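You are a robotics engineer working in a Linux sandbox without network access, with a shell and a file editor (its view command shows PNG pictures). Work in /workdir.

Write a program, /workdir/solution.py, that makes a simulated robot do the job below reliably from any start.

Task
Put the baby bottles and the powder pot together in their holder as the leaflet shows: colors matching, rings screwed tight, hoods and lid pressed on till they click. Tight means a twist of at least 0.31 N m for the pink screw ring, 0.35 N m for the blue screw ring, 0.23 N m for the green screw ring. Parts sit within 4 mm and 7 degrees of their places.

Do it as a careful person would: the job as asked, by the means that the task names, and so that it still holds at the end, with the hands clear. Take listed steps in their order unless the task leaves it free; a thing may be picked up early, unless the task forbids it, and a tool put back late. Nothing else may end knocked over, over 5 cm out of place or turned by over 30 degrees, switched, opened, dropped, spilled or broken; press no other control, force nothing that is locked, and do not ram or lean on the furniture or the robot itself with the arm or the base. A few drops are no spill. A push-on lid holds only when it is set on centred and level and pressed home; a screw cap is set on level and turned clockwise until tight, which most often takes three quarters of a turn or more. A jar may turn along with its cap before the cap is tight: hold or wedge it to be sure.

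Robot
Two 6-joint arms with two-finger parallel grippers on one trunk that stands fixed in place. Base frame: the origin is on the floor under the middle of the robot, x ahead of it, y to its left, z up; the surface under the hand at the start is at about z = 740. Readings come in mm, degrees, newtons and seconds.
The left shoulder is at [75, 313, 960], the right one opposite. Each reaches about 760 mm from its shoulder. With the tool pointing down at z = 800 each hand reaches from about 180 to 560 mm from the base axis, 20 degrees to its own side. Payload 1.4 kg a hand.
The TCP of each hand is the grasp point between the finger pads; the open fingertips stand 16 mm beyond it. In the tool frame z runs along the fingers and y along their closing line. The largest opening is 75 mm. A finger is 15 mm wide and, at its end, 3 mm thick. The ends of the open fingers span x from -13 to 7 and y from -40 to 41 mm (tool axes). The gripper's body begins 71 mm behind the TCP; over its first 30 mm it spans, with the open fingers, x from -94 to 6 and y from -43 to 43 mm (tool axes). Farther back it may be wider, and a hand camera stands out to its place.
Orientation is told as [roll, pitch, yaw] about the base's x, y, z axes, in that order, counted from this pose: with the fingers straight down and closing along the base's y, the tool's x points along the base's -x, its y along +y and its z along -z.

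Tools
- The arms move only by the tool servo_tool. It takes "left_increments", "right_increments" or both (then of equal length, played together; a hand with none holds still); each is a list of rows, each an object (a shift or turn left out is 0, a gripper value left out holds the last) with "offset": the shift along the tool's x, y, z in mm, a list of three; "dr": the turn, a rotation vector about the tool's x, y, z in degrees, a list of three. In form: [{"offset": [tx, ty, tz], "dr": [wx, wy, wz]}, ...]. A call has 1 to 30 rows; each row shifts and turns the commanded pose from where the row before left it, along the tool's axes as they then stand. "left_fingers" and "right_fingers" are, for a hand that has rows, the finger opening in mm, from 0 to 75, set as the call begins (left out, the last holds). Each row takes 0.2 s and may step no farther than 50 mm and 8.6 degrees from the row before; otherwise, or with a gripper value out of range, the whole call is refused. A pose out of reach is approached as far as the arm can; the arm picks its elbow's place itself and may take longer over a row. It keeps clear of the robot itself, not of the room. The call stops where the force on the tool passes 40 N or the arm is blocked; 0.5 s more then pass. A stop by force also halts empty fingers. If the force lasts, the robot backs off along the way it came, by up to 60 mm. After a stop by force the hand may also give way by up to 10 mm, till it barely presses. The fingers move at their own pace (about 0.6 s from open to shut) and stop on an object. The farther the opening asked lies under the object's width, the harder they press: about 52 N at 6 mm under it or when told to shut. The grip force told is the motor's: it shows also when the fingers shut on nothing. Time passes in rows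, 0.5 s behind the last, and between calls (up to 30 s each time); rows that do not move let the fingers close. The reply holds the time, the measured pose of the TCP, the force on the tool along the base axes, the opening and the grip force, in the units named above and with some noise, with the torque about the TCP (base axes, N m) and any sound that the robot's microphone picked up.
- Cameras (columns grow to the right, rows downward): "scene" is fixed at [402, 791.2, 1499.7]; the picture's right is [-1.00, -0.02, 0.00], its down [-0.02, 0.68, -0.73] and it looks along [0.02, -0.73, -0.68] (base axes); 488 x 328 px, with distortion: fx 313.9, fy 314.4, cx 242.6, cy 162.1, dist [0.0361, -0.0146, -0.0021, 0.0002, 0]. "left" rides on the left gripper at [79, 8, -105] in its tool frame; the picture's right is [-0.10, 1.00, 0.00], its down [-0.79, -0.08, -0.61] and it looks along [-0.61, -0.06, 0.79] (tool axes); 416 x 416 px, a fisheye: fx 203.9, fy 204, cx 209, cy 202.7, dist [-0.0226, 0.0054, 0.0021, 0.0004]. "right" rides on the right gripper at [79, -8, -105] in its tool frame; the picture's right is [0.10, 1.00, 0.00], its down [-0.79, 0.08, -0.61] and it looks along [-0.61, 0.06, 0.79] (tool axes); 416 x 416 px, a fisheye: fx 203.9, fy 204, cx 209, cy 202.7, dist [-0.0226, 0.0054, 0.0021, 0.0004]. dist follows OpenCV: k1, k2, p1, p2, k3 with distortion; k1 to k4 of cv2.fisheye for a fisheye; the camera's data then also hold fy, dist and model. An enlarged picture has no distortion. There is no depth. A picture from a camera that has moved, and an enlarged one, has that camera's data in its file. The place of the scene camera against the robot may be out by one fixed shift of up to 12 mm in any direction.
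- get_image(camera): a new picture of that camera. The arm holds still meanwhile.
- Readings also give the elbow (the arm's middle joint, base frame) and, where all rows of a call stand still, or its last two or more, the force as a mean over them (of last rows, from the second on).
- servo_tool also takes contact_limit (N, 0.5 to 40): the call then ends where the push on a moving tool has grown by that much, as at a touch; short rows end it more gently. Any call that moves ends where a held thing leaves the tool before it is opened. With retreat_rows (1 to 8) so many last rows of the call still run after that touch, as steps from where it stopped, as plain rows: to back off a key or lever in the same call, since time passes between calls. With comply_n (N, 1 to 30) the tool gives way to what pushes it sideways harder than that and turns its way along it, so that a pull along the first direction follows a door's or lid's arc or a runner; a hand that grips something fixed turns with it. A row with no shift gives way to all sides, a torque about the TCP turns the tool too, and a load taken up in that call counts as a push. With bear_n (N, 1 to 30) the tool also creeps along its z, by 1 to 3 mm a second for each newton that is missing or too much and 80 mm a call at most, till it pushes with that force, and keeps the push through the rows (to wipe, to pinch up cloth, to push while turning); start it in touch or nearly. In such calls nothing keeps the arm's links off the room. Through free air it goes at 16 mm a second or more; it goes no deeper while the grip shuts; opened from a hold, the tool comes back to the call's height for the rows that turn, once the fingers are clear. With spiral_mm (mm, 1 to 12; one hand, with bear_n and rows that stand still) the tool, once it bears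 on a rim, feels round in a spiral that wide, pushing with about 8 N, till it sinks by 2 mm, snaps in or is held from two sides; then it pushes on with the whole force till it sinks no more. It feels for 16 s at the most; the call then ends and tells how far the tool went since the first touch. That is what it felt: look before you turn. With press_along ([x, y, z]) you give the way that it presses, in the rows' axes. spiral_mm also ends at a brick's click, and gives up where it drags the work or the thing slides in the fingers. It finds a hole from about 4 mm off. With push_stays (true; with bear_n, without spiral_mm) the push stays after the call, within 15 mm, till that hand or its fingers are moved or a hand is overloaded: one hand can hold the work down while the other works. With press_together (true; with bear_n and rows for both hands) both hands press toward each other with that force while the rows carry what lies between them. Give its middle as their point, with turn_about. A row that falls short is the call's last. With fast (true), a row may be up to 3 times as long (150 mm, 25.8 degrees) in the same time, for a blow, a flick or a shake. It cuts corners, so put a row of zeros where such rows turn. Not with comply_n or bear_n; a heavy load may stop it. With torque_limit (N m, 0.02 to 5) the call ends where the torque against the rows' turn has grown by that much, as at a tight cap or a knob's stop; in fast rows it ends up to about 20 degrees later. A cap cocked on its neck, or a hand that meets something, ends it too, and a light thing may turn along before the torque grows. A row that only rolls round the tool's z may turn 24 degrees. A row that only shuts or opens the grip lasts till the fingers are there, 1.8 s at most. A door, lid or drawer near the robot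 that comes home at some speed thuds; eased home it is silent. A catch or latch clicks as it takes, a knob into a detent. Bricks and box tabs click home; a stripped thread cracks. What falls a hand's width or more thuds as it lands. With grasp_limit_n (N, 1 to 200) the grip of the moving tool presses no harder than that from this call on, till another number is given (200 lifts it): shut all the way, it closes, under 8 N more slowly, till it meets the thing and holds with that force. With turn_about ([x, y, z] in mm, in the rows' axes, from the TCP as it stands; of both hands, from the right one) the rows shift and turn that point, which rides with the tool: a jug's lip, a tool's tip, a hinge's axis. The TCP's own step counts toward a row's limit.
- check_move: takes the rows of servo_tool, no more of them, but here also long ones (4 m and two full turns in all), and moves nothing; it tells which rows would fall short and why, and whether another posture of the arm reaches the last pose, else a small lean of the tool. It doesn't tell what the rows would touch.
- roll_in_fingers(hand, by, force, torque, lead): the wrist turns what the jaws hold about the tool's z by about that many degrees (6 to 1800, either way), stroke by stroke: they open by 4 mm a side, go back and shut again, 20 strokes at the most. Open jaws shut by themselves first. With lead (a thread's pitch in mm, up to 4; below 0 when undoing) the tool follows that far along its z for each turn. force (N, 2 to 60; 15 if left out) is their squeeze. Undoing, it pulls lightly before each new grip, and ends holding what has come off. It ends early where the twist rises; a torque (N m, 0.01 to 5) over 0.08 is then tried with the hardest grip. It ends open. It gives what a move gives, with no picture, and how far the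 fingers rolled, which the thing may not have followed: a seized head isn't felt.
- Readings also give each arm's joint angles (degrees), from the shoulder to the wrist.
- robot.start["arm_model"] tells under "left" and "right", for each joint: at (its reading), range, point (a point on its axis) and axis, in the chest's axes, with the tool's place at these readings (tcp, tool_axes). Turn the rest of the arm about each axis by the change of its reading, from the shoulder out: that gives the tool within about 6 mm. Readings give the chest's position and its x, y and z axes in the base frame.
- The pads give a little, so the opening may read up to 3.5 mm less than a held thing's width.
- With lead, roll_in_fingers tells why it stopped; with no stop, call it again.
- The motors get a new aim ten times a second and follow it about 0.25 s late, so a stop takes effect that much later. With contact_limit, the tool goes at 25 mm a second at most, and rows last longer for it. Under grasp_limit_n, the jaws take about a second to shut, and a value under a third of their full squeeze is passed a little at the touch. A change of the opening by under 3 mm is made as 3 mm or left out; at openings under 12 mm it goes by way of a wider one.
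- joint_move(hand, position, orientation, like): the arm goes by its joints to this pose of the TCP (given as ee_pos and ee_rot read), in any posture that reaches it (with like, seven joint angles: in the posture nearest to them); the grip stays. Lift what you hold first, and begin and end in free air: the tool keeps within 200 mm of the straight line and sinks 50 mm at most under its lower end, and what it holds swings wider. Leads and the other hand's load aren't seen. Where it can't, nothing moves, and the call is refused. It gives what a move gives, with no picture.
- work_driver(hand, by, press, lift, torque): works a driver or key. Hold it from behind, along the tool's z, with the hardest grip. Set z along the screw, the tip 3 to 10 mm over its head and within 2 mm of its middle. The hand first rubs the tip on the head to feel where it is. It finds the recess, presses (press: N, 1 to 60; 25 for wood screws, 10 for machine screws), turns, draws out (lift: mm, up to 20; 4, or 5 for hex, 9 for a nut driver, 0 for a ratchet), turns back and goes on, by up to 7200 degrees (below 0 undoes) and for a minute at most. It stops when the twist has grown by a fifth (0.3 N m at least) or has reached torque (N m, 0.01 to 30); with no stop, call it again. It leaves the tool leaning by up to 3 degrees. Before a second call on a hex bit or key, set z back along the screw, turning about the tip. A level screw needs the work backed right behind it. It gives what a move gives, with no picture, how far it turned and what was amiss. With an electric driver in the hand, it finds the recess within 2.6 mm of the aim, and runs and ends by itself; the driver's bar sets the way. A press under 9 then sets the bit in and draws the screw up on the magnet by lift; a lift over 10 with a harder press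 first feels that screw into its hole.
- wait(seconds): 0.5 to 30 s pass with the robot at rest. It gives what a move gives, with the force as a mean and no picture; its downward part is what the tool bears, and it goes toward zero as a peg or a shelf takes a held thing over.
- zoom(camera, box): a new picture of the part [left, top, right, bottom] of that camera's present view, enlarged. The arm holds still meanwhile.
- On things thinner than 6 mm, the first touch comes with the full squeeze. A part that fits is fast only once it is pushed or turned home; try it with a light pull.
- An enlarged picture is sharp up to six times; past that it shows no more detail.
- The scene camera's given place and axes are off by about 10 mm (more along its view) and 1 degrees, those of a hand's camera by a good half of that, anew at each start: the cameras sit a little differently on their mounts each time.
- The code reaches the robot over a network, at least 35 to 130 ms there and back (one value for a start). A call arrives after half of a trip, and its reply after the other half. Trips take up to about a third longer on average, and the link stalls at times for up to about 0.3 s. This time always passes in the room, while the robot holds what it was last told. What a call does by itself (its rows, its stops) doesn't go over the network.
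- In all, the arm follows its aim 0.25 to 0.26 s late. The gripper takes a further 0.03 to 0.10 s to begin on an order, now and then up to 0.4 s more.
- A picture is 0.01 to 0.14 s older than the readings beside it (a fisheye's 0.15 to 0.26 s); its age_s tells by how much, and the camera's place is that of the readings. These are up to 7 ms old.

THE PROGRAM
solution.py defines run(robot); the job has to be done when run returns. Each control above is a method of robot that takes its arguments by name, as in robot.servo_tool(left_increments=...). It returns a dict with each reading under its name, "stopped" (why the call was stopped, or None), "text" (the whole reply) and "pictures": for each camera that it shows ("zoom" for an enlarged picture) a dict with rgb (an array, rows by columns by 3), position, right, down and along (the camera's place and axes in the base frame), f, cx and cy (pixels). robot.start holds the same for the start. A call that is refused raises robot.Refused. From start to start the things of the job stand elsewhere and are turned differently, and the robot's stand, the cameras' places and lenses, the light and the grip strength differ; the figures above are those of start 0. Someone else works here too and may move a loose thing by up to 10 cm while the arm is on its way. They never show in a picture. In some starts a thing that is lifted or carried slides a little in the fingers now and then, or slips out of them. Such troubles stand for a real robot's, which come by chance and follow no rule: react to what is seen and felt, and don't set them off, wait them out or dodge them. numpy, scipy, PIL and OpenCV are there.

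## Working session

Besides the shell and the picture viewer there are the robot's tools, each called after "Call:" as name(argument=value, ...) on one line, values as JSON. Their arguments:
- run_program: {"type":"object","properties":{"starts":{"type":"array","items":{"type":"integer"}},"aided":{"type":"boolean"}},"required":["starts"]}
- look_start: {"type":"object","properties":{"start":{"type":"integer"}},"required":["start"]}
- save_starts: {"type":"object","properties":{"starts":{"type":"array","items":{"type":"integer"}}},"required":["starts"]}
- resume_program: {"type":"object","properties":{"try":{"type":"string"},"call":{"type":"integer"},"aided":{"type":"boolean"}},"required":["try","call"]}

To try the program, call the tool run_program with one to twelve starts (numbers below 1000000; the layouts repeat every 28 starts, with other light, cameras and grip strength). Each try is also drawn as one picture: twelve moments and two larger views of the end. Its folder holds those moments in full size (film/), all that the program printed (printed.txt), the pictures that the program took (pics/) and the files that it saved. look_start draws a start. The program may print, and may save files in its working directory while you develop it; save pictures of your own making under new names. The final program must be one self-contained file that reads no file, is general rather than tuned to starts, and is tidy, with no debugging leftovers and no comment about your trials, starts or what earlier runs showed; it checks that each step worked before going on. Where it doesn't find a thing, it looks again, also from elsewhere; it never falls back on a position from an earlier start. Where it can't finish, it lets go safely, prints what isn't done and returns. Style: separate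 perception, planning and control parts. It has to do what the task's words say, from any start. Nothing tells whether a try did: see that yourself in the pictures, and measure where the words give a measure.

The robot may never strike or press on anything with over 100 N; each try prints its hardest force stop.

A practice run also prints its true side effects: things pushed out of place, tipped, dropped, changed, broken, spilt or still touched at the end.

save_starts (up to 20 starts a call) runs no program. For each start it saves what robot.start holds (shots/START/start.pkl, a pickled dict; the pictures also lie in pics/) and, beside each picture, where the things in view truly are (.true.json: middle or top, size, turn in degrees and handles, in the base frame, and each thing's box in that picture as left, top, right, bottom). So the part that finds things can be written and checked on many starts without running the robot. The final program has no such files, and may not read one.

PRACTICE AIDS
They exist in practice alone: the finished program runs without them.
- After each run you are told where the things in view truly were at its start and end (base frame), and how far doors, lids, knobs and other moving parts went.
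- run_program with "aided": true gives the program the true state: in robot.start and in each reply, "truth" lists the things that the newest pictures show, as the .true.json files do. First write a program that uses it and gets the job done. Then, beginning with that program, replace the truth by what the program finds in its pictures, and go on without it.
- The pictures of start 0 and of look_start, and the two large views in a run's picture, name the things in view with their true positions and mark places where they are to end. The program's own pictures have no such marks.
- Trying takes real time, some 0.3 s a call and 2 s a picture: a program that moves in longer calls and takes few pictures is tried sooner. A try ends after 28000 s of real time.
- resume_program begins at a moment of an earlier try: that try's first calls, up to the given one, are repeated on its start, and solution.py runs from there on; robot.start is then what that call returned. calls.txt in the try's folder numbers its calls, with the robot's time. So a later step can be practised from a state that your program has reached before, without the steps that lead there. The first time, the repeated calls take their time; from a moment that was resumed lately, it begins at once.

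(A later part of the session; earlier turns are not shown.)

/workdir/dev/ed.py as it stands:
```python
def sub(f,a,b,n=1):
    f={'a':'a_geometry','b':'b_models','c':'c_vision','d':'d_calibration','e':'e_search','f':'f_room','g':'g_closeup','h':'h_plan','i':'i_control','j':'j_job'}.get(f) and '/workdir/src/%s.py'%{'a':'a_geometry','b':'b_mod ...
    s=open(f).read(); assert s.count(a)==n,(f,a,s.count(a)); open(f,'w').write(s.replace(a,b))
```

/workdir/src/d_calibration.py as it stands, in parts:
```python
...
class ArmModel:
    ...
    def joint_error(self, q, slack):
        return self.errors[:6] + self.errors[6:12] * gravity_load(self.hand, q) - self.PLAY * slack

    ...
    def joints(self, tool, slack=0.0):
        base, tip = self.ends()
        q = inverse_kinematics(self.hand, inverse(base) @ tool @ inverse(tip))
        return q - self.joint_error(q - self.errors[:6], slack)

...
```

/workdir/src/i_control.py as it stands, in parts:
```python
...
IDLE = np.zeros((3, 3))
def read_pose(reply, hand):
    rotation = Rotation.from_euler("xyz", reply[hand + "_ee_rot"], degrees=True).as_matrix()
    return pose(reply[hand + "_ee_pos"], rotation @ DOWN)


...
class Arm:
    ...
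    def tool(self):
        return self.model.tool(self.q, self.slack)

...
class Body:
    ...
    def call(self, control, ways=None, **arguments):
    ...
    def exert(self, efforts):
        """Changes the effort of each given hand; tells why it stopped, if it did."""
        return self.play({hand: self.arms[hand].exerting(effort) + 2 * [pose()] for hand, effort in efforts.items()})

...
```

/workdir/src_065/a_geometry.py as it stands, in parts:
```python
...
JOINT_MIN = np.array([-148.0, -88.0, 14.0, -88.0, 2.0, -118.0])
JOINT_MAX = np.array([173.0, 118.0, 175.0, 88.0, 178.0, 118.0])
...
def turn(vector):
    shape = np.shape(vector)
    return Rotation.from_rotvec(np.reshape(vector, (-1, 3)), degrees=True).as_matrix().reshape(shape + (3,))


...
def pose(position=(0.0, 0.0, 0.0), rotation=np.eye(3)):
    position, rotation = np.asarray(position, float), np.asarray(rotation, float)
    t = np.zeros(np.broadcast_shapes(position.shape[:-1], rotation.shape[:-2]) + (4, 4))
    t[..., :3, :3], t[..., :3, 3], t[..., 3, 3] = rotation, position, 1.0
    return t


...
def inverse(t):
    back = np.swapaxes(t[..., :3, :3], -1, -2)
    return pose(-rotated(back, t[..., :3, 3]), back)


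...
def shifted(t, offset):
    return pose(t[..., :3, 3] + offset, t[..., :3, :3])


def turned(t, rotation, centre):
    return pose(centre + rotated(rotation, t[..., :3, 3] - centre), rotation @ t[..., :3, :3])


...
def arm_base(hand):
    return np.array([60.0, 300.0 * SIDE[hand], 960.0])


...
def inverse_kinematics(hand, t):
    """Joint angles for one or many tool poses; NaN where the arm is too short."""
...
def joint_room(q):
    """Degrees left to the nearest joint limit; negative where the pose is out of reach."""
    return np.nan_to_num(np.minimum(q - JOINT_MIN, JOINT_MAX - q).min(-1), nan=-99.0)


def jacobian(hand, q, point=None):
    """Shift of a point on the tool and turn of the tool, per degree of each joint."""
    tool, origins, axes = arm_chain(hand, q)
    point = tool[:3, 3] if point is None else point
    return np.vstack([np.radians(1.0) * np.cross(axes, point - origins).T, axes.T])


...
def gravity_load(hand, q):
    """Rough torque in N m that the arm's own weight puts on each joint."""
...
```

```bash
cd /workdir; rm -rf src_068; cp -r src src_068; cd dev; cat > e3.py <<'E'
from ed import sub
sub('a', '''    point = tool[:3, 3] if point is None else point
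    return np.vstack([np.radians(1.0) * np.cross(axes, point - origins).T, axes.T])
''', '''    point = tool[..., None, :3, 3] if point is None else point
    return np.swapaxes(np.concatenate([np.radians(1.0) * np.cross(axes, point - origins), axes], -1), -1, -2)
''')
sub('d', '''    The errors are, in turn: joint offsets, joint sag per N m, the base's shift and lean, the tool's shift and lean.
    """
''', '''    The errors are, in turn: joint offsets, joint sag per N m, a shift of the TCP, the base's lean, the tool's shift
    and lean. The TCP's shift comes about in the joints, none of which adds more than MOST_SHIFT degrees to it.
    """
    MOST_SHIFT = 8.6
''')
sub('d', '''        return self.errors[:6] + self.errors[6:12] * gravity_load(self.hand, q) - self.PLAY * slack

    def ends(self):
        base = turned(pose(), turn(self.errors[15:18]), arm_base(self.hand))
        return shifted(base, self.errors[12:15]), pose(self.errors[18:21], turn(self.errors[21:24]))
''', '''        q = np.clip(np.nan_to_num(q), JOINT_MIN, JOINT_MAX)
        shift = np.linalg.inv(jacobian(self.hand, q))[..., :3] @ self.errors[12:15]
        shift /= np.maximum(np.abs(shift).max(-1, keepdims=True) / self.MOST_SHIFT, 1.0)
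        return self.errors[:6] + self.errors[6:12] * gravity_load(self.hand, q) + shift - self.PLAY * slack

    def ends(self):
        base = turned(pose(), turn(self.errors[15:18]), arm_base(self.hand))
        return base, pose(self.errors[18:21], turn(self.errors[21:24]))
''')
sub('d', '''    def joints(self, tool, slack=0.0):
        base, tip = self.ends()
        q = inverse_kinematics(self.hand, inverse(base) @ tool @ inverse(tip))
        return q - self.joint_error(q - self.errors[:6], slack)
''', '''    def joints(self, tool):
        base, tip = self.ends()
        true = inverse_kinematics(self.hand, inverse(base) @ tool @ inverse(tip))
        q, near = true - self.errors[:6], joint_room(true) > -20
        for _ in range(4):
            q[near] = true[near] - self.joint_error(q[near], 0.0)
        return q
''')
sub('d', "        q = np.clip(np.nan_to_num(q), JOINT_MIN, JOINT_MAX)\n", "        q = np.clip(q, JOINT_MIN, JOINT_MAX)\n")
# swallowed commands
sub('i', '''        self.effort = IDLE
        self.trail''', '''        self.effort, self.curbed = IDLE, False
        self.trail''')
sub('i', '''        """Ends the tool's effort. After a stop the commanded pose is not known; it is set to the measured one then."""
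        if self.command is not None and self.effort is not IDLE:
            self.body.exert({self.hand: IDLE})
        if self.command is None:
            self.command, self.way, self.effort = read_pose(self.body.reply, self.hand), np.zeros(6), IDLE
''', '''        """Ends the tool's effort.

        After a stop, or a command that the robot has curbed, the commanded pose is set anew to the measured one.
        """
        if self.command is not None and self.effort is not IDLE and not self.curbed:
            self.body.exert({self.hand: IDLE})
        if self.command is None or self.curbed:
            self.command, self.way = read_pose(self.body.reply, self.hand), np.zeros(6)
            self.effort, self.curbed = IDLE, False
''')
sub('i', '''                arm.command = np.linalg.multi_dot([arm.command, *chunk]) if known else None
''', '''                arm.command = np.linalg.multi_dot([arm.command, *chunk]) if known else None
                arm.curbed |= f"{hand} hand out of reach" in reply["text"]
''')
sub('i', '''            stopped = self.call("servo_tool", ways, **rows, **options)["stopped"]
''', '''            reply = self.call("servo_tool", ways, **rows, **options)
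            stopped = reply["stopped"]
''')
E
PYTHONPATH=. python3 e3.py; grep -n "\.joints(" ../src/*.py | cut -c1-170; grep -n "def lag" -A10 ../src/i_control.py
```

```text
../src/d_calibration.py:112:        q, tcp = self.joints(tool), tool[..., :3, 3]
../src/d_calibration.py:118:            leaning = self.joints(turned(tool, turn(lean * sideways), tcp))
../src/h_plan.py:208:        q, high = self.models[hand].joints(tools), self.models[hand].nearest(shifted(tools, lift * Z), 2 * grace)
../src/h_plan.py:285:        q, rim = model.joints(tools), top.centre + (top.shape.radius + 4) * direction(SPINS[::2])
../src/h_plan.py:365:        gaps = self.gaps(carry.hand, self.models[carry.hand].joints(tools), opening, obstacles)[3:].min(1)
../src/h_plan.py:459:                level = model.joints(turned(tools, align(tools[:, :3, :3] @ upright, Z), tools[:, :3, 3]))[1:-1]
../src/h_plan.py:493:        q = self.models[hand].joints(tools)
../src/j_job.py:459:        self.check(arm, arm.move(arm.model.joints(stroke[1:]), 47.0, pushing=True))
../src/j_job.py:478:                self.check(arm, arm.move(arm.model.joints(stroke[::-1]), 47.0))
../src/j_job.py:632:            if ways and joint_room(arm.model.joints(tool)) > 5:
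77:    def lag(self, most):
78-        """How much more than expected the joints that have last moved lag behind their aims.
79-
80-        That tells nothing under an effort, or with the elbow nearly straight.
81-        """
82-        surprise = np.clip(self.aim - self.q - self.droop - self.trail * self.way, -most, most)
83-        return surprise * (self.way != 0) * (self.effort is IDLE and self.aim[2] > 22)
84-
85-    def learn(self):
86-        surprise = self.lag(0.8)
87-        self.droop = self.droop + 0.15 * surprise
```

```bash
cd /workdir; ls; wc -l src/*.py; cat dev/build.sh; ls dev exp; cat src/d_calibration.py
```

```text
bak
dev
exp
log.txt
looks.pkl
pics
runs
shots
solution.py
src
src_051
src_061
src_065
src_068
src_old
start0
view
   216 src/a_geometry.py
   261 src/b_models.py
   299 src/c_vision.py
   120 src/d_calibration.py
   211 src/e_search.py
   119 src/f_room.py
   159 src/g_closeup.py
   522 src/h_plan.py
   277 src/i_control.py
   675 src/j_job.py
  2859 total
#!/bin/bash
# usage: build.sh [extra files]
cd /workdir; cat src/[a-y]_*.py "$@" > solution.py; python3 -c "import ast;ast.parse(open('solution.py').read())" && wc -l solution.py
dev:
b.py
b40.py
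b41.py
b42.py
b43.py
b44.py
band.py
bb.py
bias.py
build.sh
c1.py
cal2.pkl
cal20.pkl
cal8.pkl
calb2.pkl
calb20.pkl
calb8.pkl
cc.py
cm.py
col.py
dc.py
dr.py
e1.py
e2.py
e3.py
e4.py
e5.py
e6.py
e60.py
e61.py
e62.py
e_1.py
ed.py
fh.py
fh_new.py
fing.py
flex.py
fm.py
fr.py
frp.py
g1.pkl
g1.py
g2.py
g3.py
gate.py
gate2.py
gate3.py
gv.py
hf.py
hf2.py
hs.py
hue.pkl
hue.py
hv.py
jj.py
k.py
kin0.py
l1.py
l2.py
l3.py
lam.py
lay.py
lg.sh
lib.py
lj.py
lk.py
m1.py
miss.py
mm.py
mont.py
mt.py
mt2.py
mt3.py
near.py
o1.txt
o2.txt
o3.txt
o4.txt
p1.out
p1.pkl
p1.py
p10.py
p11.py
p11a.txt
p11b.txt
p12.py
p12a.txt
p12b.txt
p13.py
p1a.pkl
p1b.pkl
p1c.pkl
p1d.pkl
p1e.pkl
p2.py
p3.py
p4.py
p5.py
p6.pkl
p6.py
p7.out
p7.pkl
p7.py
p8.py
p9.py
pl.py
pnp.py
prof.py
q1.py
q2.py
rect.py
reg.py
reg2.py
reg3.py
rel.py
rel2.py
repnp.py
rm.py
rm2.py
room0.pkl
room1.pkl
room10.pkl
room11.pkl
room12.pkl
room13.pkl
room14.pkl
room15.pkl
room16.pkl
room17.pkl
room18.pkl
room19.pkl
room2.pkl
room20.pkl
room21.pkl
room22.pkl
room23.pkl
room24.pkl
room25.pkl
room26.pkl
room27.pkl
room3.pkl
room4.pkl
room5.pkl
room6.pkl
room7.pkl
room8.pkl
room9.pkl
roomview.py
slips.py
sq.py
ss.py
stand.py
stat.py
stock0.pkl
stock1.pkl
stock10.pkl
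stock11.pkl
stock12.pkl
stock13.pkl
stock14.pkl
stock15.pkl
stock16.pkl
stock17.pkl
stock18.pkl
stock19.pkl
stock2.pkl
stock20.pkl
stock21.pkl
stock22.pkl
stock23.pkl
stock24.pkl
stock25.pkl
stock26.pkl
stock27.pkl
stock3.pkl
stock4.pkl
stock5.pkl
stock6.pkl
stock7.pkl
stock8.pkl
stock9.pkl
sv.py
t1.py
t10.py
t11.py
t12.py
t13.py
t14.py
t15.py
t16.py
t17.py
t18.py
t19.py
t2.py
t20.py
t21.py
t22.py
t23.py
t24.py
t3.py
t4.py
t5.py
t6.py
t7.py
t8.py
t9.py
tg.py
tg2.py
tilt.py
tl.py
top.py
tw.py
tw.sh
v.py
vents.pkl
why.py
ww.py

exp:
common.py
e1.py
e2.py
e3.py
e4.py
e5.py
e6.py
fr.py
p1.py
p2.py
p3.py
p4.py
z_far.py
z_lim.py
z_log.py
z_reach.py
z_teat.py
z_teat2.py
zcheck.py
zk.py
zq.py
zring.py
zstrip.py
zt.py
zz.py


# =============================================================================
# Perception: where the hands and their cameras truly are
# =============================================================================

def camera_pose(data):
    u, _, v = np.linalg.svd(np.c_[data["right"], data["down"], data["along"]])
    return pose(data["position"], u @ v)


def wood_tint(pictures):
    """The colour of the table ahead of the robot, in log-chroma. It stands in for a grey card."""
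    ahead = np.array(box(np.arange(380, 620, 6.0), np.arange(-220, 220, 6.0), [TABLE]))
    pixels = [(picture, picture.pixels(ahead)) for picture in pictures]
    rgb = np.vstack([sample(picture.rgb, at[:, None])[picture.lens.covers(at), 0] for picture, at in pixels])
    chroma = log_chroma(rgb)
    warm = (np.abs(chroma[:, 0] - 0.25) < 0.2) & (np.abs(chroma[:, 1] + 0.4) < 0.28) & (rgb.mean(1) > 60)
    return np.median(chroma[warm], 0) if warm.sum() > 500 else WOOD_TINT


def fit_mount(nominal, shots):
    """The camera's pose on the tool, from pictures of the empty fingers given as (data, opening)."""
    points, tangents = (np.vstack(v) for v in zip(*(along(edge, 1.5) for edge in FINGER_EDGES)))
    tangents = np.vstack([tangents, tangents * [-1, 1, -1]])
    views = [(Lens(data), cv2.GaussianBlur(data["rgb"].max(-1).astype(np.float32), (0, 0), 0.6),
              finger_points(points, opening)) for data, opening in shots]

    def mount(x):
        return pose(nominal[:3, 3] + x[:3], turn(x[3:]) @ nominal[:3, :3])

    def seen(x, lens, edge):
        pixels = lens.project(apply(inverse(mount(x)), edge))
        ahead = lens.project(apply(inverse(mount(x)), edge + 0.1 * tangents))
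        return pixels, unit(ahead - pixels)[:, ::-1] * [1, -1]

    def contrast(x):
        lens, light, edge = views[0]
        pixels, normals = seen(x, lens, edge)
        inside, outside = (sample(light, (pixels + k * normals)[:, None]) + 10 for k in (-3, 3))
        return np.mean(np.log(outside / inside))

    shifts = box(np.arange(-14, 15, 2.0), np.arange(-14, 15, 2.0), np.arange(-15, 16, 5.0))
    x = max((np.r_[nominal[:3, :3] @ shift, 0, 0, 0] for shift in shifts), key=contrast)
    for reach in (8, 6, 4, 3, 3):
        found = []
        for lens, light, edge in views:
            pixels, normals = seen(x, lens, edge)
            offsets = np.arange(-reach - 1, reach + 1.01, 0.25)
            line = sample(light, pixels[:, None] + offsets[:, None] * normals[:, None])
            rise = line[:, 8:] - line[:, :-8]
            best, rows = rise.argmax(1), np.arange(len(edge))
            weight = ramp(rise[rows, best], 12, 35) * (line[rows, np.maximum(best - 2, 0)] < 85) * lens.covers(pixels)
            found.append((pixels + offsets[best + 4][:, None] * normals, normals, weight / 0.7))

        def misfit(v):
            misses = [np.sum((seen(v, lens, edge)[0] - at) * normals, 1) * weight
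                      for (lens, _, edge), (at, normals, weight) in zip(views, found)]
            return np.concatenate(misses + [v / [5, 5, 5, 0.4, 0.4, 0.4]])

        x = least_squares(misfit, x, loss="soft_l1").x
    return mount(x)


class ArmModel:
    """Turns joint readings into the tool's true pose and back; it also knows its camera's mount and tint.

    The errors are, in turn: joint offsets, joint sag per N m, a shift of the TCP, the base's lean, the tool's shift
    and lean. The TCP's shift comes about in the joints, none of which adds more than MOST_SHIFT degrees to it.
    """
    MOST_SHIFT = 8.6
    USUAL = np.array([-0.2, 0, 0.3, 0, 0, 0, 0, 0.04, 0, 0.32, 0.2, 0,
                      1, 0, -2.3, -0.1, -0.65, 0, -0.5, 0.35, -1, 0, -0.3, 0])
    SPREAD = np.array([0.5, 0.5, 0.6, 3.5, 2.2, 3.5, 0.01, 0.02, 0.04, 0.15, 0.25, 0.01,
                       3, 2.5, 2.5, 0.2, 0.4, 0.01, 0.6, 0.6, 1.2, 0.3, 0.2, 0.2])
    PLAY = np.array([0.16, 0.045, 0.025, 0.05, 0.06, 0.06])

    def __init__(self, hand, mount):
        self.hand, self.mount, self.tint = hand, mount, WOOD_TINT
        self.terms, self.errors = np.zeros_like(self.USUAL), self.USUAL

    def adjust(self, terms):
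        """Sets the errors in units of their spread. The wrist's offsets turn the tool but hardly shift its TCP."""
        self.terms, self.errors = terms.copy(), self.USUAL + self.SPREAD * terms
        pitch, swing, roll = self.errors[3:6]
        self.errors[12:15] += [4.0 * pitch, SIDE[self.hand] * (0.7 * roll - 1.2 * swing), -0.6 * pitch]

    def joint_error(self, q, slack):
        q = np.clip(q, JOINT_MIN, JOINT_MAX)
        shift = np.linalg.inv(jacobian(self.hand, q))[..., :3] @ self.errors[12:15]
        shift /= np.maximum(np.abs(shift).max(-1, keepdims=True) / self.MOST_SHIFT, 1.0)
        return self.errors[:6] + self.errors[6:12] * gravity_load(self.hand, q) + shift - self.PLAY * slack

    def ends(self):
        base = turned(pose(), turn(self.errors[15:18]), arm_base(self.hand))
        return base, pose(self.errors[18:21], turn(self.errors[21:24]))

    def tool(self, q, slack=0.0):
        base, tip = self.ends()
        return base @ forward(self.hand, q + self.joint_error(q, slack)) @ tip

    def joints(self, tool):
        base, tip = self.ends()
        true = inverse_kinematics(self.hand, inverse(base) @ tool @ inverse(tip))
        q, near = true - self.errors[:6], joint_room(true) > -20
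        for _ in range(4):
            q[near] = true[near] - self.joint_error(q[near], 0.0)
        return q

    def nearest(self, tool, most=8):
        """Joint angles for tool poses; at the end of its reach the tool leans outward by a few degrees at most."""
        q, tcp = self.joints(tool), tool[..., :3, 3]
        sideways = np.cross(unit(flat(tcp - arm_base(self.hand))), Z)
        for lean in range(1, int(most) + 1):
            short = (joint_room(q) < 1) | ~(q[..., 2] > 21)
            if not short.any():
                break
            leaning = self.joints(turned(tool, turn(lean * sideways), tcp))
            q = np.where((short & (joint_room(leaning) > joint_room(q)))[..., None], leaning, q)
        return q
```

```bash
cd /workdir; cat src/h_plan.py
```

```text
# =============================================================================
# Planning
# =============================================================================

SPINS = np.arange(0.0, 360.0, 10.0)
BLOCKER_COST = 8.0
HOP_COST = 3.0
ROLLING = ("bottle", "feeder", "pot", "hood")
TWIST = 50.0
STAND_OFF = 140.0
OTHER = {"left": "right", "right": "left"}


@dataclass
class Handling:
    """How a kind of part is gripped and set in its place."""
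    height: float   # of the grip on the part's axis
    depth: float    # of the grip beyond the TCP
    floor: float    # the height on the part that the fingertips stay over
    width: float
    opening: float
    force: float
    early: float    # how far over its last height it is let go
    gate: float     # how far over that it has to be centred
    lift: float     # how far over that it is clear of its stack
    leeway: float   # how far over that it may seem to be when it is in its place
    ease: float     # the lean of the tool that begins to make setting it in place harder
    leans: tuple = ((-60, 70),)
    skew: float = 0.0   # of the fingers' closing line against the square to the part's axis
    least: float = 0.0   # the opening that the fingers shut to at most
    give: float = 4.0   # by how much the opening may differ from the width
    care: float = 1.0   # how much an awkward posture counts when it is set in its place

    def __post_init__(self):
        self.lean = np.concatenate([np.arange(low, high + 1, 2.5) for low, high in self.leans])
        lean = self.lean[:, None] + 0 * SPINS
        tip = (FINGERTIP - self.depth) * np.cos(np.radians(lean)) + 8.0 * np.abs(np.sin(np.radians(lean)))
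        height = np.maximum(self.height, self.floor + tip)
        rotations = about(2, SPINS) @ about(0, self.skew) @ tool_rotation(0.0, lean)
        self.grasps = pose(height[..., None] * Z, rotations) @ pose(-self.depth * Z)


HANDLING = {
    "bottle": Handling(72.0, 8.0, 0.0, 51.3, 68, 40, 0.0, 30, 55, 12.0, 28),
    "pot": Handling(40.0, 8.0, 30.0, 51.5, 68, 40, 0.0, 30, 55, 12.0, 28),
    "vent": Handling(87.5, 8.0, 0.0, 33.5, 48, 22, 8.0, 9, 100, 5.0, 40, ((-110, 135),)),
    "teat": Handling(9.0, 10.5, 9.0, 22.4, 44, 8, 7.0, 10, 33, 5.5, 9, least=22.0, give=2.4, care=2.5),
    "ring": Handling(7.0, 10.5, 2.5, 51.3, 66, 45, 6.4, 16, 62, 6.5, 15),
    "feeder": Handling(107.5, 8.0, 96.0, 51.3, 66, 59, 0.0, 30, 55, 12.0, 22),
    "hood": Handling(24.0, 6.0, 10.0, 50.3, 66, 40, 0.0, 13, 56, 7.5, 14, give=8.0),
    "lid": Handling(7.0, 10.5, 2.5, 51.3, 66, 59, 0.0, 13, 40, 6.0, 14),
    "well": Handling(12.0, 8.0, 5.0, 63.7, 74, 59, 0.0, 0, 45, 0.0, 45),
}
# Grips that only serve to bring a part out of a tight or a far place: a vent's tube, its head with the very
# fingertips, a ring's collar, a teat's tip, and the side of what has fallen over.
SPARE_GRIPS = {
    **{kind: [replace(HANDLING[kind], leans=((-135, -62.5), (72.5, 135)))] for kind in ROLLING},
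    "vent": [Handling(48.0, 11.5, 0.0, 7.4, 24, 22, 0.0, 0, 0, 0.0, 45, ((-135, -65), (82.5, 135))),
             *(replace(HANDLING["vent"], depth=10.5, opening=45, skew=skew) for skew in (-12.0, 12.0))],
    "ring": [Handling(18.0, 10.0, 16.0, 43.0, 58, 25, 0.0, 0, 0, 0.0, 45, ((-60, 57.5),))],
    "teat": [Handling(29.0, 11.0, 0.0, 10.0, 32, 8, 0.0, 0, 0, 0.0, 45, give=6.0)],
}
# The second hand's grip on a feeder's body while the ring is tightened.
STEADYING = Handling(42.0, 1.0, 0.0, 51.3, 75, 59, 0.0, 0, 0, 0.0, 0, ((-90, -90),))


class Mishap(Exception):
    """A step did not go as planned."""


@dataclass
class Carry:
    """One hand takes a part and sets it down. grasp is the tool in the part's frame, end the tool's last pose."""
    hand: str
    part: Part
    handling: Handling
    lean: float
    grasp: np.ndarray
    goal: Part
    end: np.ndarray
    cost: float


@dataclass
class Hold:
    """A part in a hand. inside is its pose in tool axes now, taken the same at first, origin its former pose."""
    hand: str
    part: Part
    handling: Handling
    inside: np.ndarray
    taken: np.ndarray
    origin: np.ndarray

    @property
    def foot(self):
        return self.inside[:3, 3]

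    @property
    def skin(self):
        """The load's surface in tool axes; a well stands for the whole holder."""
        offsets = WELL_OFFSETS - WELL_OFFSETS[WELL_ORDER.index(self.part.colour)] if self.part.kind == "well" else [0]
        return np.vstack([apply(self.inside, self.part.shape.skin + offset * X) for offset in offsets])


def approach_height(part):
    """How far over its grasp the open fingers are clear of a part."""
    handling = HANDLING[part.kind]
    if part.axis[2] < 0.9:
        return max(45.0, part.shape.radius + 36)
    return max(handling.lift, 45.0, part.shape.height - handling.height + 22)


def strain(points):
    """A quick guess, for each hand, of how awkward it is to work at points on the table."""
    radius = np.array([length(flat(points - arm_base(hand))) for hand in SIDE])
    return (np.maximum(radius - 440, 0) / 90) ** 2 + (np.maximum(290 - radius, 0) / 60) ** 2


def cheapest(costs):
    return min(own.min() for own in costs.values())


def longest_run(flags):
    """First index and length of the longest run of true flags round a circle."""
    twice = np.r_[flags, flags]
    return max(((i, int(np.argmin(np.r_[twice[i:i + len(flags)], False]))) for i in range(len(flags))),
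               key=lambda run: run[1])


def hands_apart(hand, tools, other_tool):
    """The gap between the two open hands, for each pose of one of them."""
    (own, own_radii), (other, other_radii) = (gripper_balls(h, WIDEST) for h in (hand, OTHER[hand]))
    distances = length(apply(tools, own)[:, :, None] - apply(other_tool, other))
    return (distances - other_radii - own_radii[:, None]).min((1, 2))


def paced(hand, route, speed):
    """Joint angles along a route, one set for each row of at most speed mm."""
    knots = np.linspace(0, len(route) - 1, 24 * (len(route) - 1) + 1)
    fine = np.stack([np.interp(knots, np.arange(len(route)), column) for column in route.T], 1)
    poses = forward(hand, fine)
    steps = inverse(poses[:-1]) @ poses[1:]
    cost = np.maximum(length(steps[:, :3, 3]), 6.0 * length(turn_vector(steps[:, :3, :3])))
    done = np.r_[0, np.cumsum(cost + 1e-6)]
    count = int(np.ceil(done[-1] / speed))
    count += min(count - 1, 2)
    pace = np.minimum(np.minimum(np.arange(1, count + 1), np.arange(count, 0, -1)), 3.0)
    marks = np.cumsum(pace) / pace.sum() * done[-1]
    return np.stack([np.interp(marks, done, column) for column in fine.T], 1)


class Planner:
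    """Chooses grasps, resting places and ways for the arms.

    site holds the wells as they are to stand, stacks the kinds of part that go into each, and failed the carries
    that went wrong, so that they are next tried in another way. grace is by how much the margins are narrowed.
    """

    def __init__(self, models, room, parts):
        self.models, self.room, self.parts = models, room, parts
        self.site, self.stacks, self.failed, self.grace = self.wells, dict(STACKS), [], 0.0
        self.front = min(part.centre[0] for part in parts)

    @property
    def wells(self):
        return [part for part in self.parts if part.kind == "well"]

    def others(self, *parts):
        return [other for other in self.parts if other not in parts]

    def moving_with(self, part):
        return self.wells if part.kind == "well" else [part]

    def stack(self, well):
        return [well] + sorted((p for p in self.parts if p.well is well), key=lambda p: STEPS.index(p.kind))

    def later(self, part, well):
        """What will stand round a part when its turn comes."""
        step = STEPS.index(part.kind)
        stacks = [Part(kind, own.colour, pose()).seated(own) for own in self.site for kind in self.stacks[own.colour]
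                  if STEPS.index(kind) < step + (own is not well)]
        return self.site + stacks + [p for p in self.others(part) if p.loose and STEPS.index(p.kind) >= step]

    def gaps(self, hand, q, opening, obstacles, load=np.zeros((0, 3))):
        """How far the arm and its load stay from the table, the robot's body, the room and each obstacle."""
        middles, radii = gripper_balls(hand, opening)
        tools, joints = self.models[hand].tool(q), arm_chain(hand, q)[1]
        forearm = joints[:, 3:4] + np.array([[0.0], [0.25], [0.5]]) * (joints[:, 2:3] - joints[:, 3:4])
        points = np.concatenate([forearm, apply(tools, np.vstack([middles, load]))], 1)
        radii = np.r_[np.full(3, 38.0), radii, np.zeros(len(load))]
        gaps = np.full((3 + len(obstacles), len(q)), 99.0)
        gaps[0] = (points[..., 2] - TABLE - radii).min(1)
        gaps[1] = (body_distance(points) - radii)[:, 3:].min(1)
        gaps[2] = (self.room.distance(points) - radii).min(1)
        for row, part in zip(gaps[3:], obstacles):
            near = (length(points[:, ::3] - part.centre) < 150).any(1)
            row[near] = (part.shape.distance(apply(inverse(part.pose), points[near])) - radii).min(1)
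        return gaps

    def rate(self, hand, tools, lift, opening, obstacles, ease, under_way=False):
        """The cost of working at each tool pose, coming down from lift mm above it; inf where that can't be.

        A plan that is under way has narrower margins, so that it need not be given up for a small correction.
        """
        grace = min(self.grace + 3.0 * under_way, 6.0)
        q, high = self.models[hand].joints(tools), self.models[hand].nearest(shifted(tools, lift * Z), 2 * grace)
        room = np.minimum(joint_room(q), joint_room(high)) + grace / 2
        fit = (room > 2.5) & (np.minimum(q[..., 2], high[..., 2]) > 21 - grace) & (np.abs(tools[..., 2, 1]) < 0.65)
        costs = np.full(fit.shape, np.inf)
        if fit.any():
            q, gaps = q[fit], self.gaps(hand, q[fit], opening, obstacles) + grace
            price = np.r_[np.inf, np.inf, [BLOCKER_COST if part.loose else np.inf for part in obstacles]]
            leaning = (angle_between(tools[fit][:, :3, 2], -Z) / ease) ** 2 + 6 * tools[fit][:, 2, 1] ** 2
            cramped = 1.5 * ramp(room[fit], 14, 2) ** 2 + 0.3 * (q[:, 5] / 90) ** 2
            stretched = 2 * ramp(q[:, 2], 55, 21) ** 2 + 4 * ramp(q[:, 2], 40, 21) ** 2
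            crowded = (2 * ramp(gaps[1:], 16, 2) ** 2 + np.where(gaps[1:] < 2, price[:, None], 0)).sum(0)
            costs[fit] = np.where(gaps[0] < max(1.5, grace - 2), np.inf, leaning + cramped + stretched + crowded)
        return costs

    def picks(self, part, obstacles, handling=None):
        """For each hand, the costs of taking the part or of setting it down there, by lean and spin."""
        handling = handling or HANDLING[part.kind]
        tools = part.frame @ handling.grasps
        askew = np.abs(SPINS % 180 - 90) * (part.kind == "well")   # the holder is best gripped along its length
        tools[:, askew > 30] = np.nan
        if part.kind == "well":
            obstacles = obstacles + [part.at(part.pose @ pose(way * WELL_PITCH * X)) for way in (-1, 1)]
        return {hand: self.rate(hand, tools, approach_height(part), handling.opening, obstacles, 45) + (askew / 15) ** 2
                for hand in SIDE}

    def seats(self, goal, obstacles):
        handling = HANDLING[goal.kind]
        tools = shifted(goal.frame @ handling.grasps, handling.early * Z)
        blind = 4 * ramp(handling.lean, 58, 75)[:, None]   # the camera then looks past the stack
        return {hand: handling.care * self.rate(hand, tools, handling.lift, handling.opening, obstacles, handling.ease)
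                + blind for hand in SIDE}

    def still_fits(self, carry):
        """Whether a carry's grasp can be taken as things now stand."""
        part, opening = carry.part, carry.handling.opening
        obstacles = [p.at(p.pose, fixed=True) for p in self.others(*self.moving_with(part))]
        tools = (part.frame @ carry.grasp)[None]
        return np.isfinite(self.rate(carry.hand, tools, 30.0, opening, obstacles, 45, True)[0])

    def stance(self, hold, goal, now):
        """The tool pose that sets a held part down at its goal, not far from the pose now; None if there is none."""
        handling, spins = hold.handling, np.arange(0.0, 1 if goal.kind == "well" else 360, 5.0)
        tools = goal.frame @ pose(rotation=about(2, spins)) @ inverse(hold.inside)
        tips = apply(tools[0], gripper_balls(hold.hand, handling.width)[0])[:, 2].min()
        tools = shifted(tools, Z * (handling.early if goal.well else np.clip(TABLE + 2 - tips, 0, 8)))
        obstacles = [p.at(p.pose, fixed=True) for p in self.others(*self.moving_with(hold.part))]
        lift, ease = (handling.lift, handling.ease) if goal.well else (30.0, 45)
        costs = self.rate(hold.hand, tools, lift, handling.opening, obstacles, ease, True)
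        costs += angle_between(tools[:, :3, 0], now[:3, 0]) / 120
        return tools[costs.argmin()] if np.isfinite(costs.min()) else None

    def refuge(self, hold, now):
        """A tool pose that puts a held part back where it was, or else on a free place of the table."""
        part = hold.part.at(hold.origin)
        back = [[part]] if part.skin[:, 2].min() < TABLE + 12 else []
        free = list(itertools.islice(self.resting_places(hold.part), 60 * part.loose))
        places = free + back if part.kind == "teat" else back + free   # a teat is best taken anew from an easy place
        stances = (self.stance(replace(hold, inside=inside), rest, now)
                   for inside in (hold.inside, hold.taken) for ways in places for rest in ways)
        return next((tool for tool in stances if tool is not None), None)

    def touch(self, part):
        """The hand and the tool pose with which shut fingertips best rest on a part's top."""
        top = part.foot + part.shape.height * Z
        tools = pose(top, tool_rotation(SPINS, np.arange(0.0, 41.0, 5.0)[:, None])) @ pose(-FINGERTIP * Z)
        obstacles = [other for other in self.others(part) if other.well is not part.well]
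        costs = {hand: self.rate(hand, tools, 30.0, 0.0, obstacles, 15) for hand in SIDE}
        hand = min(costs, key=lambda own: costs[own].min())
        if np.isinf(costs[hand].min()):
            raise Mishap("there is no room to press it")
        return hand, tools.reshape(-1, 4, 4)[costs[hand].argmin()]

    def viewpoint(self, hold, hover, top, tried):
        """A new tool pose near hover from which the camera looks down on a stack's top, past what the hand holds."""
        model, gripper = self.models[hold.hand], gripper_blocks(hold.handling.width)
        offsets = [radius * direction(SPINS[::3]) + height * Z for radius, height in ((52, 5), (52, 40), (30, 40))]
        tools = shifted(hover, np.vstack(offsets + [5 * Z]))
        q, rim = model.joints(tools), top.centre + (top.shape.radius + 4) * direction(SPINS[::2])
        gaps = self.gaps(hold.hand, np.nan_to_num(q), hold.handling.width, self.others(hold.part), hold.skin).min(0)
< truncated lines 287-290 >
...          camera = tool @ model.mount
            sight = top.centre - camera[:3, 3]
            bodies = [(block, tool) for block in gripper] + [(hold.part.shape, tool @ hold.inside)]
            askew = ((angle_between(sight, -Z) - 14) / 22) ** 2 + (angle_between(sight, camera[:3, 2]) / 45) ** 4
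            costs[index] += askew + 6 * occluded(camera[:3, 3], rim, bodies).mean() + (tool - hover)[2, 3] / 60
        return tools[costs.argmin()]

    def join(self, part, picks, goal, places, handling=None):
        """The best carry. Both ends share the lean; only for the holder they share the spin, too."""
        handling, options = handling or HANDLING[part.kind], []
        for hand in SIDE:
            rest = places[hand] if part.kind == "well" else places[hand].min(1, keepdims=True)
            total = picks[hand] + rest
            for failed in (carry for carry in self.failed if carry.part is part and carry.hand == hand):
                total = total + 1.5 * ramp(np.abs(handling.lean - failed.lean), 12, 0)[:, None]
            row, spin = np.unravel_index(total.argmin(), total.shape)
            last = spin if part.kind == "well" else places[hand][row].argmin()
            end = shifted(goal.frame @ handling.grasps[row, last], handling.early * Z * bool(goal.well))
            options.append(Carry(hand, part, handling, handling.lean[row], handling.grasps[row, spin], goal, end,
                                 total[row, spin]))
        return min(options, key=lambda carry: carry.cost)

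    def resting_places(self, part, well=None, reserved=np.zeros((0, 3))):
        """Free places on the table for a part on its way to a well, the most promising first."""
        spots = np.array(box(np.arange(self.front, 620, 22.0), np.arange(-500, 501, 22.0), [TABLE]))
        taken = np.vstack([other.skin for other in self.others(part) + self.site] + [reserved])
        margin = np.minimum(length(flat(spots[:, None] - taken)).min(1), self.room.space(spots) + 6) - part.shape.reach
        promise = ((strain(part.centre)[:, None] + 0.4 * strain(spots)).min(0) + length(spots - part.centre) / 600
                   + (strain((well or part).foot)[:, None] + strain(spots)).min(0) + 2 * ramp(margin, 70, 15) ** 2)
        lying = part.kind == "vent" or part.kind in ROLLING and abs(part.axis[2]) < 0.9
        promise[(margin < 18) | (length(flat(spots - part.centre)) < 45) & (not lying)] = np.inf
        while np.isfinite(promise.min()):
            spot = spots[promise.argmin()]
            promise[length(spots - spot) < 40] = np.inf
            ways = [part.at(resting_pose(spot - part.shape.centre[2] * direction(azimuth), azimuth,
                                         *(FALLEN_RESTS | USUAL_RESTS)[part.kind][0]))
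                    for azimuth in SPINS[::2] if lying]
            yield [part.at(pose(spot))][:part.kind != "vent"] + [
                way for way in ways
                if self.room.space(way.skin).min() > 10 and length(flat(way.skin[:, None] - taken)).min() > 14]

    def hop(self, part, reserved=np.zeros((0, 3))):
        """The carry to a resting place from which the part gets to its well best, at the cost of both."""
        well, others = self.well_for(part), self.others(part)
        grips = [(handling, self.picks(part, others, handling))
                 for handling in [HANDLING[part.kind]] + SPARE_GRIPS.get(part.kind, [])]
        handling, picks = min(grips, key=lambda grip: cheapest(grip[1]) + 3 * (grip is not grips[0]))
        later, goal = self.later(part, well), part.seated(well)
        seats, options = self.seats(goal, later), []
        for ways in itertools.islice(self.resting_places(part, well, reserved), 50 * np.isfinite(cheapest(picks))):
            for rest in ways:
                carry = self.join(part, picks, rest, self.picks(rest, others, handling), handling)
                if np.isfinite(carry.cost):
                    carry.cost += min(self.join(rest, self.picks(rest, later), goal, seats).cost, 15.0)
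                    options.append(carry)
            if len(options) >= (10 if part.axis[2] > 0.9 and part.kind != "vent" else 40):
                break
        return min(options, key=lambda carry: carry.cost, default=None)

    def well_for(self, part):
        """The well that a loose part is meant for: the one it is over, or else by its rank from right to left."""
        alike = sorted((p for p in self.parts if p.loose and p.name == part.name), key=lambda p: p.centre[1])
        filled = [p.well.colour for p in self.parts if p.kind == part.kind and p.well]
        colours = [c for c in WELL_ORDER if (part.kind, part.colour) in kit({c: self.stacks[c]}) and c not in filled]
        wells = sorted((well for well in self.site if well.colour in colours), key=lambda well: well.foot[1])
        under = [w for w in wells if length(flat(w.foot - part.centre)) < 22 and part.centre[2] > TABLE + 70]
        return (under + [wells[alike.index(part)]])[0]

    def unblocked(self, carry, depth=0):
        """The carry itself or, where a loose part is in its way, the carry that takes that one aside."""
        if carry is None or not np.isfinite(carry.cost) or depth > 3:
            raise Mishap("there is no way to take it")
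        obstacles = [part for part in self.others(carry.part) if part.loose]
        tools = np.array([carry.part.frame @ carry.grasp, carry.end])
        opening = carry.handling.opening
        gaps = self.gaps(carry.hand, self.models[carry.hand].joints(tools), opening, obstacles)[3:].min(1)
        if gaps.min(initial=99) >= 2:
            return carry
        blocker = obstacles[gaps.argmin()]
        reserved = apply(tools, gripper_balls(carry.hand, opening)[0]).reshape(-1, 3)
        return self.unblocked(self.hop(blocker, reserved), depth + 1)

    def somehow(self, plan, *arguments):
        """What a way of planning yields, with narrower margins if nothing else helps."""
        for grace in (0.0, 2.5, 5.0):
            self.grace = grace
            with suppress(Mishap):
                return plan(*arguments)
        raise Mishap("there is no way to take it")

    def next_carry(self, part, hops):
        """The next carry on a loose part's way into the holder; hops tells how many it has had."""
        well, others = self.well_for(part), self.others(part)
        picks, goal = self.picks(part, others), part.seated(well)
        carry = self.join(part, picks, goal, self.seats(goal, others))
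        if carry.cost > HOP_COST * (1 + hops) + cheapest(picks) or np.isinf(carry.cost):
            hop = self.hop(part)
            if hop and hop.cost + HOP_COST * (1 + hops) < carry.cost:
                carry = hop
        return self.unblocked(carry)

    def rescue(self):
        """A carry that brings out a part which could not be taken once the holder is filled, if there is one."""
        for part in (p for p in self.parts if p.loose):
            well = self.well_for(part)
            later = cheapest(self.picks(part, self.later(part, well)))
            if later > 5 and later > 2 + cheapest(self.picks(part, self.others(part))):
                return self.unblocked(self.hop(part))
        return None

    def site_costs(self, feet):
        """For holders whose wells stand at the given feet, a guess of what the job would cost."""
        radius = np.array([length(flat(feet - arm_base(hand))) for hand in SIDE])
        screwing = ((np.maximum(radius - 440, 0) / 45) ** 2 + (np.maximum(290 - radius, 0) / 30) ** 2).min(0)
        costs = screwing[:, :3].sum(1) + 3 * (ramp(self.room.distance(feet + 60 * Z), 130, 50) ** 2).sum(1)
        for part in (p for p in self.parts if p.loose):
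            there = strain(feet[:, WELL_ORDER.index(self.well_for(part).colour)])
            direct = (np.maximum(strain(part.centre)[:, None], there) + 2 * there).min(0)
            costs += np.minimum(direct, HOP_COST + strain(part.centre).min() + 2 * there.min(0))
            gap = length(flat(feet[:, :, None] - part.skin[::3])).min((1, 2)) - 50
            costs += HOP_COST * np.where(gap < 6, 1.0, 0.2 * ramp(gap, 50, 6))
        return costs

    def holder_carry(self):
        """Chooses where the holder is to stand and tells the next carry toward that; none if it stands well."""
        wells = self.site = self.wells
        poses = np.array(box(np.arange(self.front, 540, 15.0), np.arange(-300, 301, 20.0), np.arange(-180, 180, 10.0)))
        feet = flat(poses)[:, None] + WELL_OFFSETS[:, None] * direction(poses[:, 2:]) + wells[0].foot[2] * Z
        swing = np.abs(wrap(poses[:, 2] - heading(wells[0].pose[:3, 0])))
        keep = (self.room.space(feet).min(1) > 48) & (swing < 115) & (feet[..., 0].min(1) >= self.front)
        costs = self.site_costs(feet[keep]) + 2 * HOP_COST + swing[keep] / 60
        staying = self.site_costs(np.array([[well.foot for well in wells]]))[0]
        picks = {index: self.picks(wells[index], self.others(*wells)) for index in (1, 2)}
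        for place in poses[keep][np.argsort(costs)[:min(200, np.sum(costs < staying))]]:
            site = holder_wells(flat(place), place[2])
            in_way = [part for part in self.others(*wells)
                      if min(length(flat(part.skin - well.foot)).min() for well in site) < 56]
            rest = [part for part in self.others(*wells, *in_way)]
            carry = min((self.join(wells[i], picks[i], site[i], self.picks(site[i], rest)) for i in picks),
                        key=lambda option: option.cost)
            if np.isfinite(carry.cost):
                self.site = site
                if not in_way:
                    return self.unblocked(carry)
                return self.unblocked(self.hop(in_way[0]))
        if staying > costs.min(initial=np.inf) + 25:
            raise Mishap("the holder is out of reach")
        return None

    @staticmethod
    def detours(start, goal):
        """Ways between two sets of joint angles, from the straight one to those that rise or draw the arm in."""
        up = np.array([0, -1, 0, 1, 0, 0])
        rises = sorted(itertools.product((0, 6, 13, 22), repeat=2), key=sum)
        for first, second in rises:
            yield [start + first * up, goal + second * up]
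        for drawn_in in ([10, 90, 70], [-8, 85, 80]):
            for first, second in rises:
                middle = [np.r_[q[0], drawn_in, 90, q[5]] for q in (start, goal)]
                yield [start + first * up, *middle, goal + second * up]

    def route(self, hand, start, goal, opening, obstacles, load, upright=None):
        """Joint angles on the clearest way through the air. upright is an axis of the tool that has to stay so."""
        model, best = self.models[hand], (-np.inf, None)
        for knots in self.detours(start, goal):
            knots = np.clip(knots, JOINT_MIN + 1, JOINT_MAX - 1)
            path = np.vstack([start, paced(hand, np.vstack([start, knots, goal]), 20.0)])
            tools = model.tool(path)
            if upright is not None:
                level = model.joints(turned(tools, align(tools[:, :3, :3] @ upright, Z), tools[:, :3, 3]))[1:-1]
                path[1:-1] = np.where(joint_room(level)[:, None] > 0, level, path[1:-1])
            gaps = self.gaps(hand, path, opening, obstacles, load)
            gone = np.r_[0, np.cumsum(length(np.diff(tools[:, :3, 3], axis=0)))]
            wanted = np.minimum(gaps[:, :1] + 0.1 * gone, gaps[:, -1:] + 0.1 * (gone[-1] - gone)).clip(max=25)
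            score = (gaps - wanted).min() + 3
            if score > best[0] + 1:
                best = (score, path[1:])
            if score >= 0:
                break
        return best[1]

    def stroke(self, ring, hands=SIDE):
        """The hand and the tool poses of the best clockwise stroke round a ring."""
        handling, options = HANDLING["ring"], []
        tools = ring.frame @ handling.grasps[np.isin(handling.lean, np.arange(0, 46, 5))]
        obstacles = [part for part in self.others(ring) if part.well is not ring.well]
        for hand in hands:
            for row, costs in zip(tools, self.rate(hand, tools, 50.0, handling.opening, obstacles, 20)):
                first, count = longest_run(costs < min(costs.min() + 3, BLOCKER_COST))
                run = (first + np.arange(count))[::-1][:19] % len(SPINS)
                if count > 4:
                    options.append((600 / (10 * len(run) - 10) + costs[run].mean(), hand, row[run]))
        if not options:
            raise Mishap("there is no room to turn it")
        return min(options, key=lambda option: option[0])[1:]

    def lifting(self, feeder):
        """The carry that takes a feeder out of its well and back into it."""
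        others = self.others(feeder)
        return self.unblocked(self.join(feeder, self.picks(feeder, others), feeder, self.seats(feeder, others)))

    def margins(self, hand, tools, obstacles, load=np.zeros((0, 3))):
        """For each pose of the open hand, the lesser of the degrees left to its joints and of the mm left round it."""
        q = self.models[hand].joints(tools)
        room = np.minimum(joint_room(q), np.nan_to_num(q[:, 2]) - 21)
        fit = room > 0
        if fit.any():
            room[fit] = np.minimum(room[fit], self.gaps(hand, q[fit], WIDEST, obstacles, load).min(0) - 15)
        return room

    def meeting(self, hold):
        """Where in the air a held feeder is best twisted: the pose of the tool that holds it and that of the other.

        The feeder leans toward the side of the hand on its ring, so that both hands come from above.
        """
        helper, obstacles, count = OTHER[hold.hand], self.others(hold.part), len(SPINS)
        grips, holds = pose(rotation=about(2, SPINS)) @ inverse(hold.inside), STEADYING.grasps[0]
        swept = (np.arange(count)[:, None] - np.arange(int(TWIST / 10) + 1)) % count
        apart = hands_apart(hold.hand, grips, holds[0])[swept].min(-1)
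        apart = apart[(np.arange(count) - np.arange(count)[:, None]) % count]
        options = []
        for x, y, z, azimuth in itertools.product((340, 390), (-40, 40), (930, 985, 1040), (105, 125)):
            frame = pose([x, y, z], about(2, SIDE[hold.hand] * azimuth) @ about(1, 45)) @ pose(-hold.part.shape.centre)
            twisting = self.margins(hold.hand, frame @ grips, obstacles, hold.skin)[swept].min(-1)
            steadying = np.min([self.margins(helper, frame @ holds @ pose(-back * Z), obstacles) + back / 20
                                for back in (0, STAND_OFF / 2, STAND_OFF)], 0)
            scores = np.minimum(np.minimum(steadying[:, None], twisting), apart - 12)
            spin, own = np.unravel_index(scores.argmax(), scores.shape)
            if scores.max() > 2:
                options.append((min(scores.max(), 14) - z / 40, frame @ grips[own], frame @ holds[spin]))
        if not options:
            raise Mishap("there is no room for both hands")
        return max(options, key=lambda option: option[0])[1:]
```

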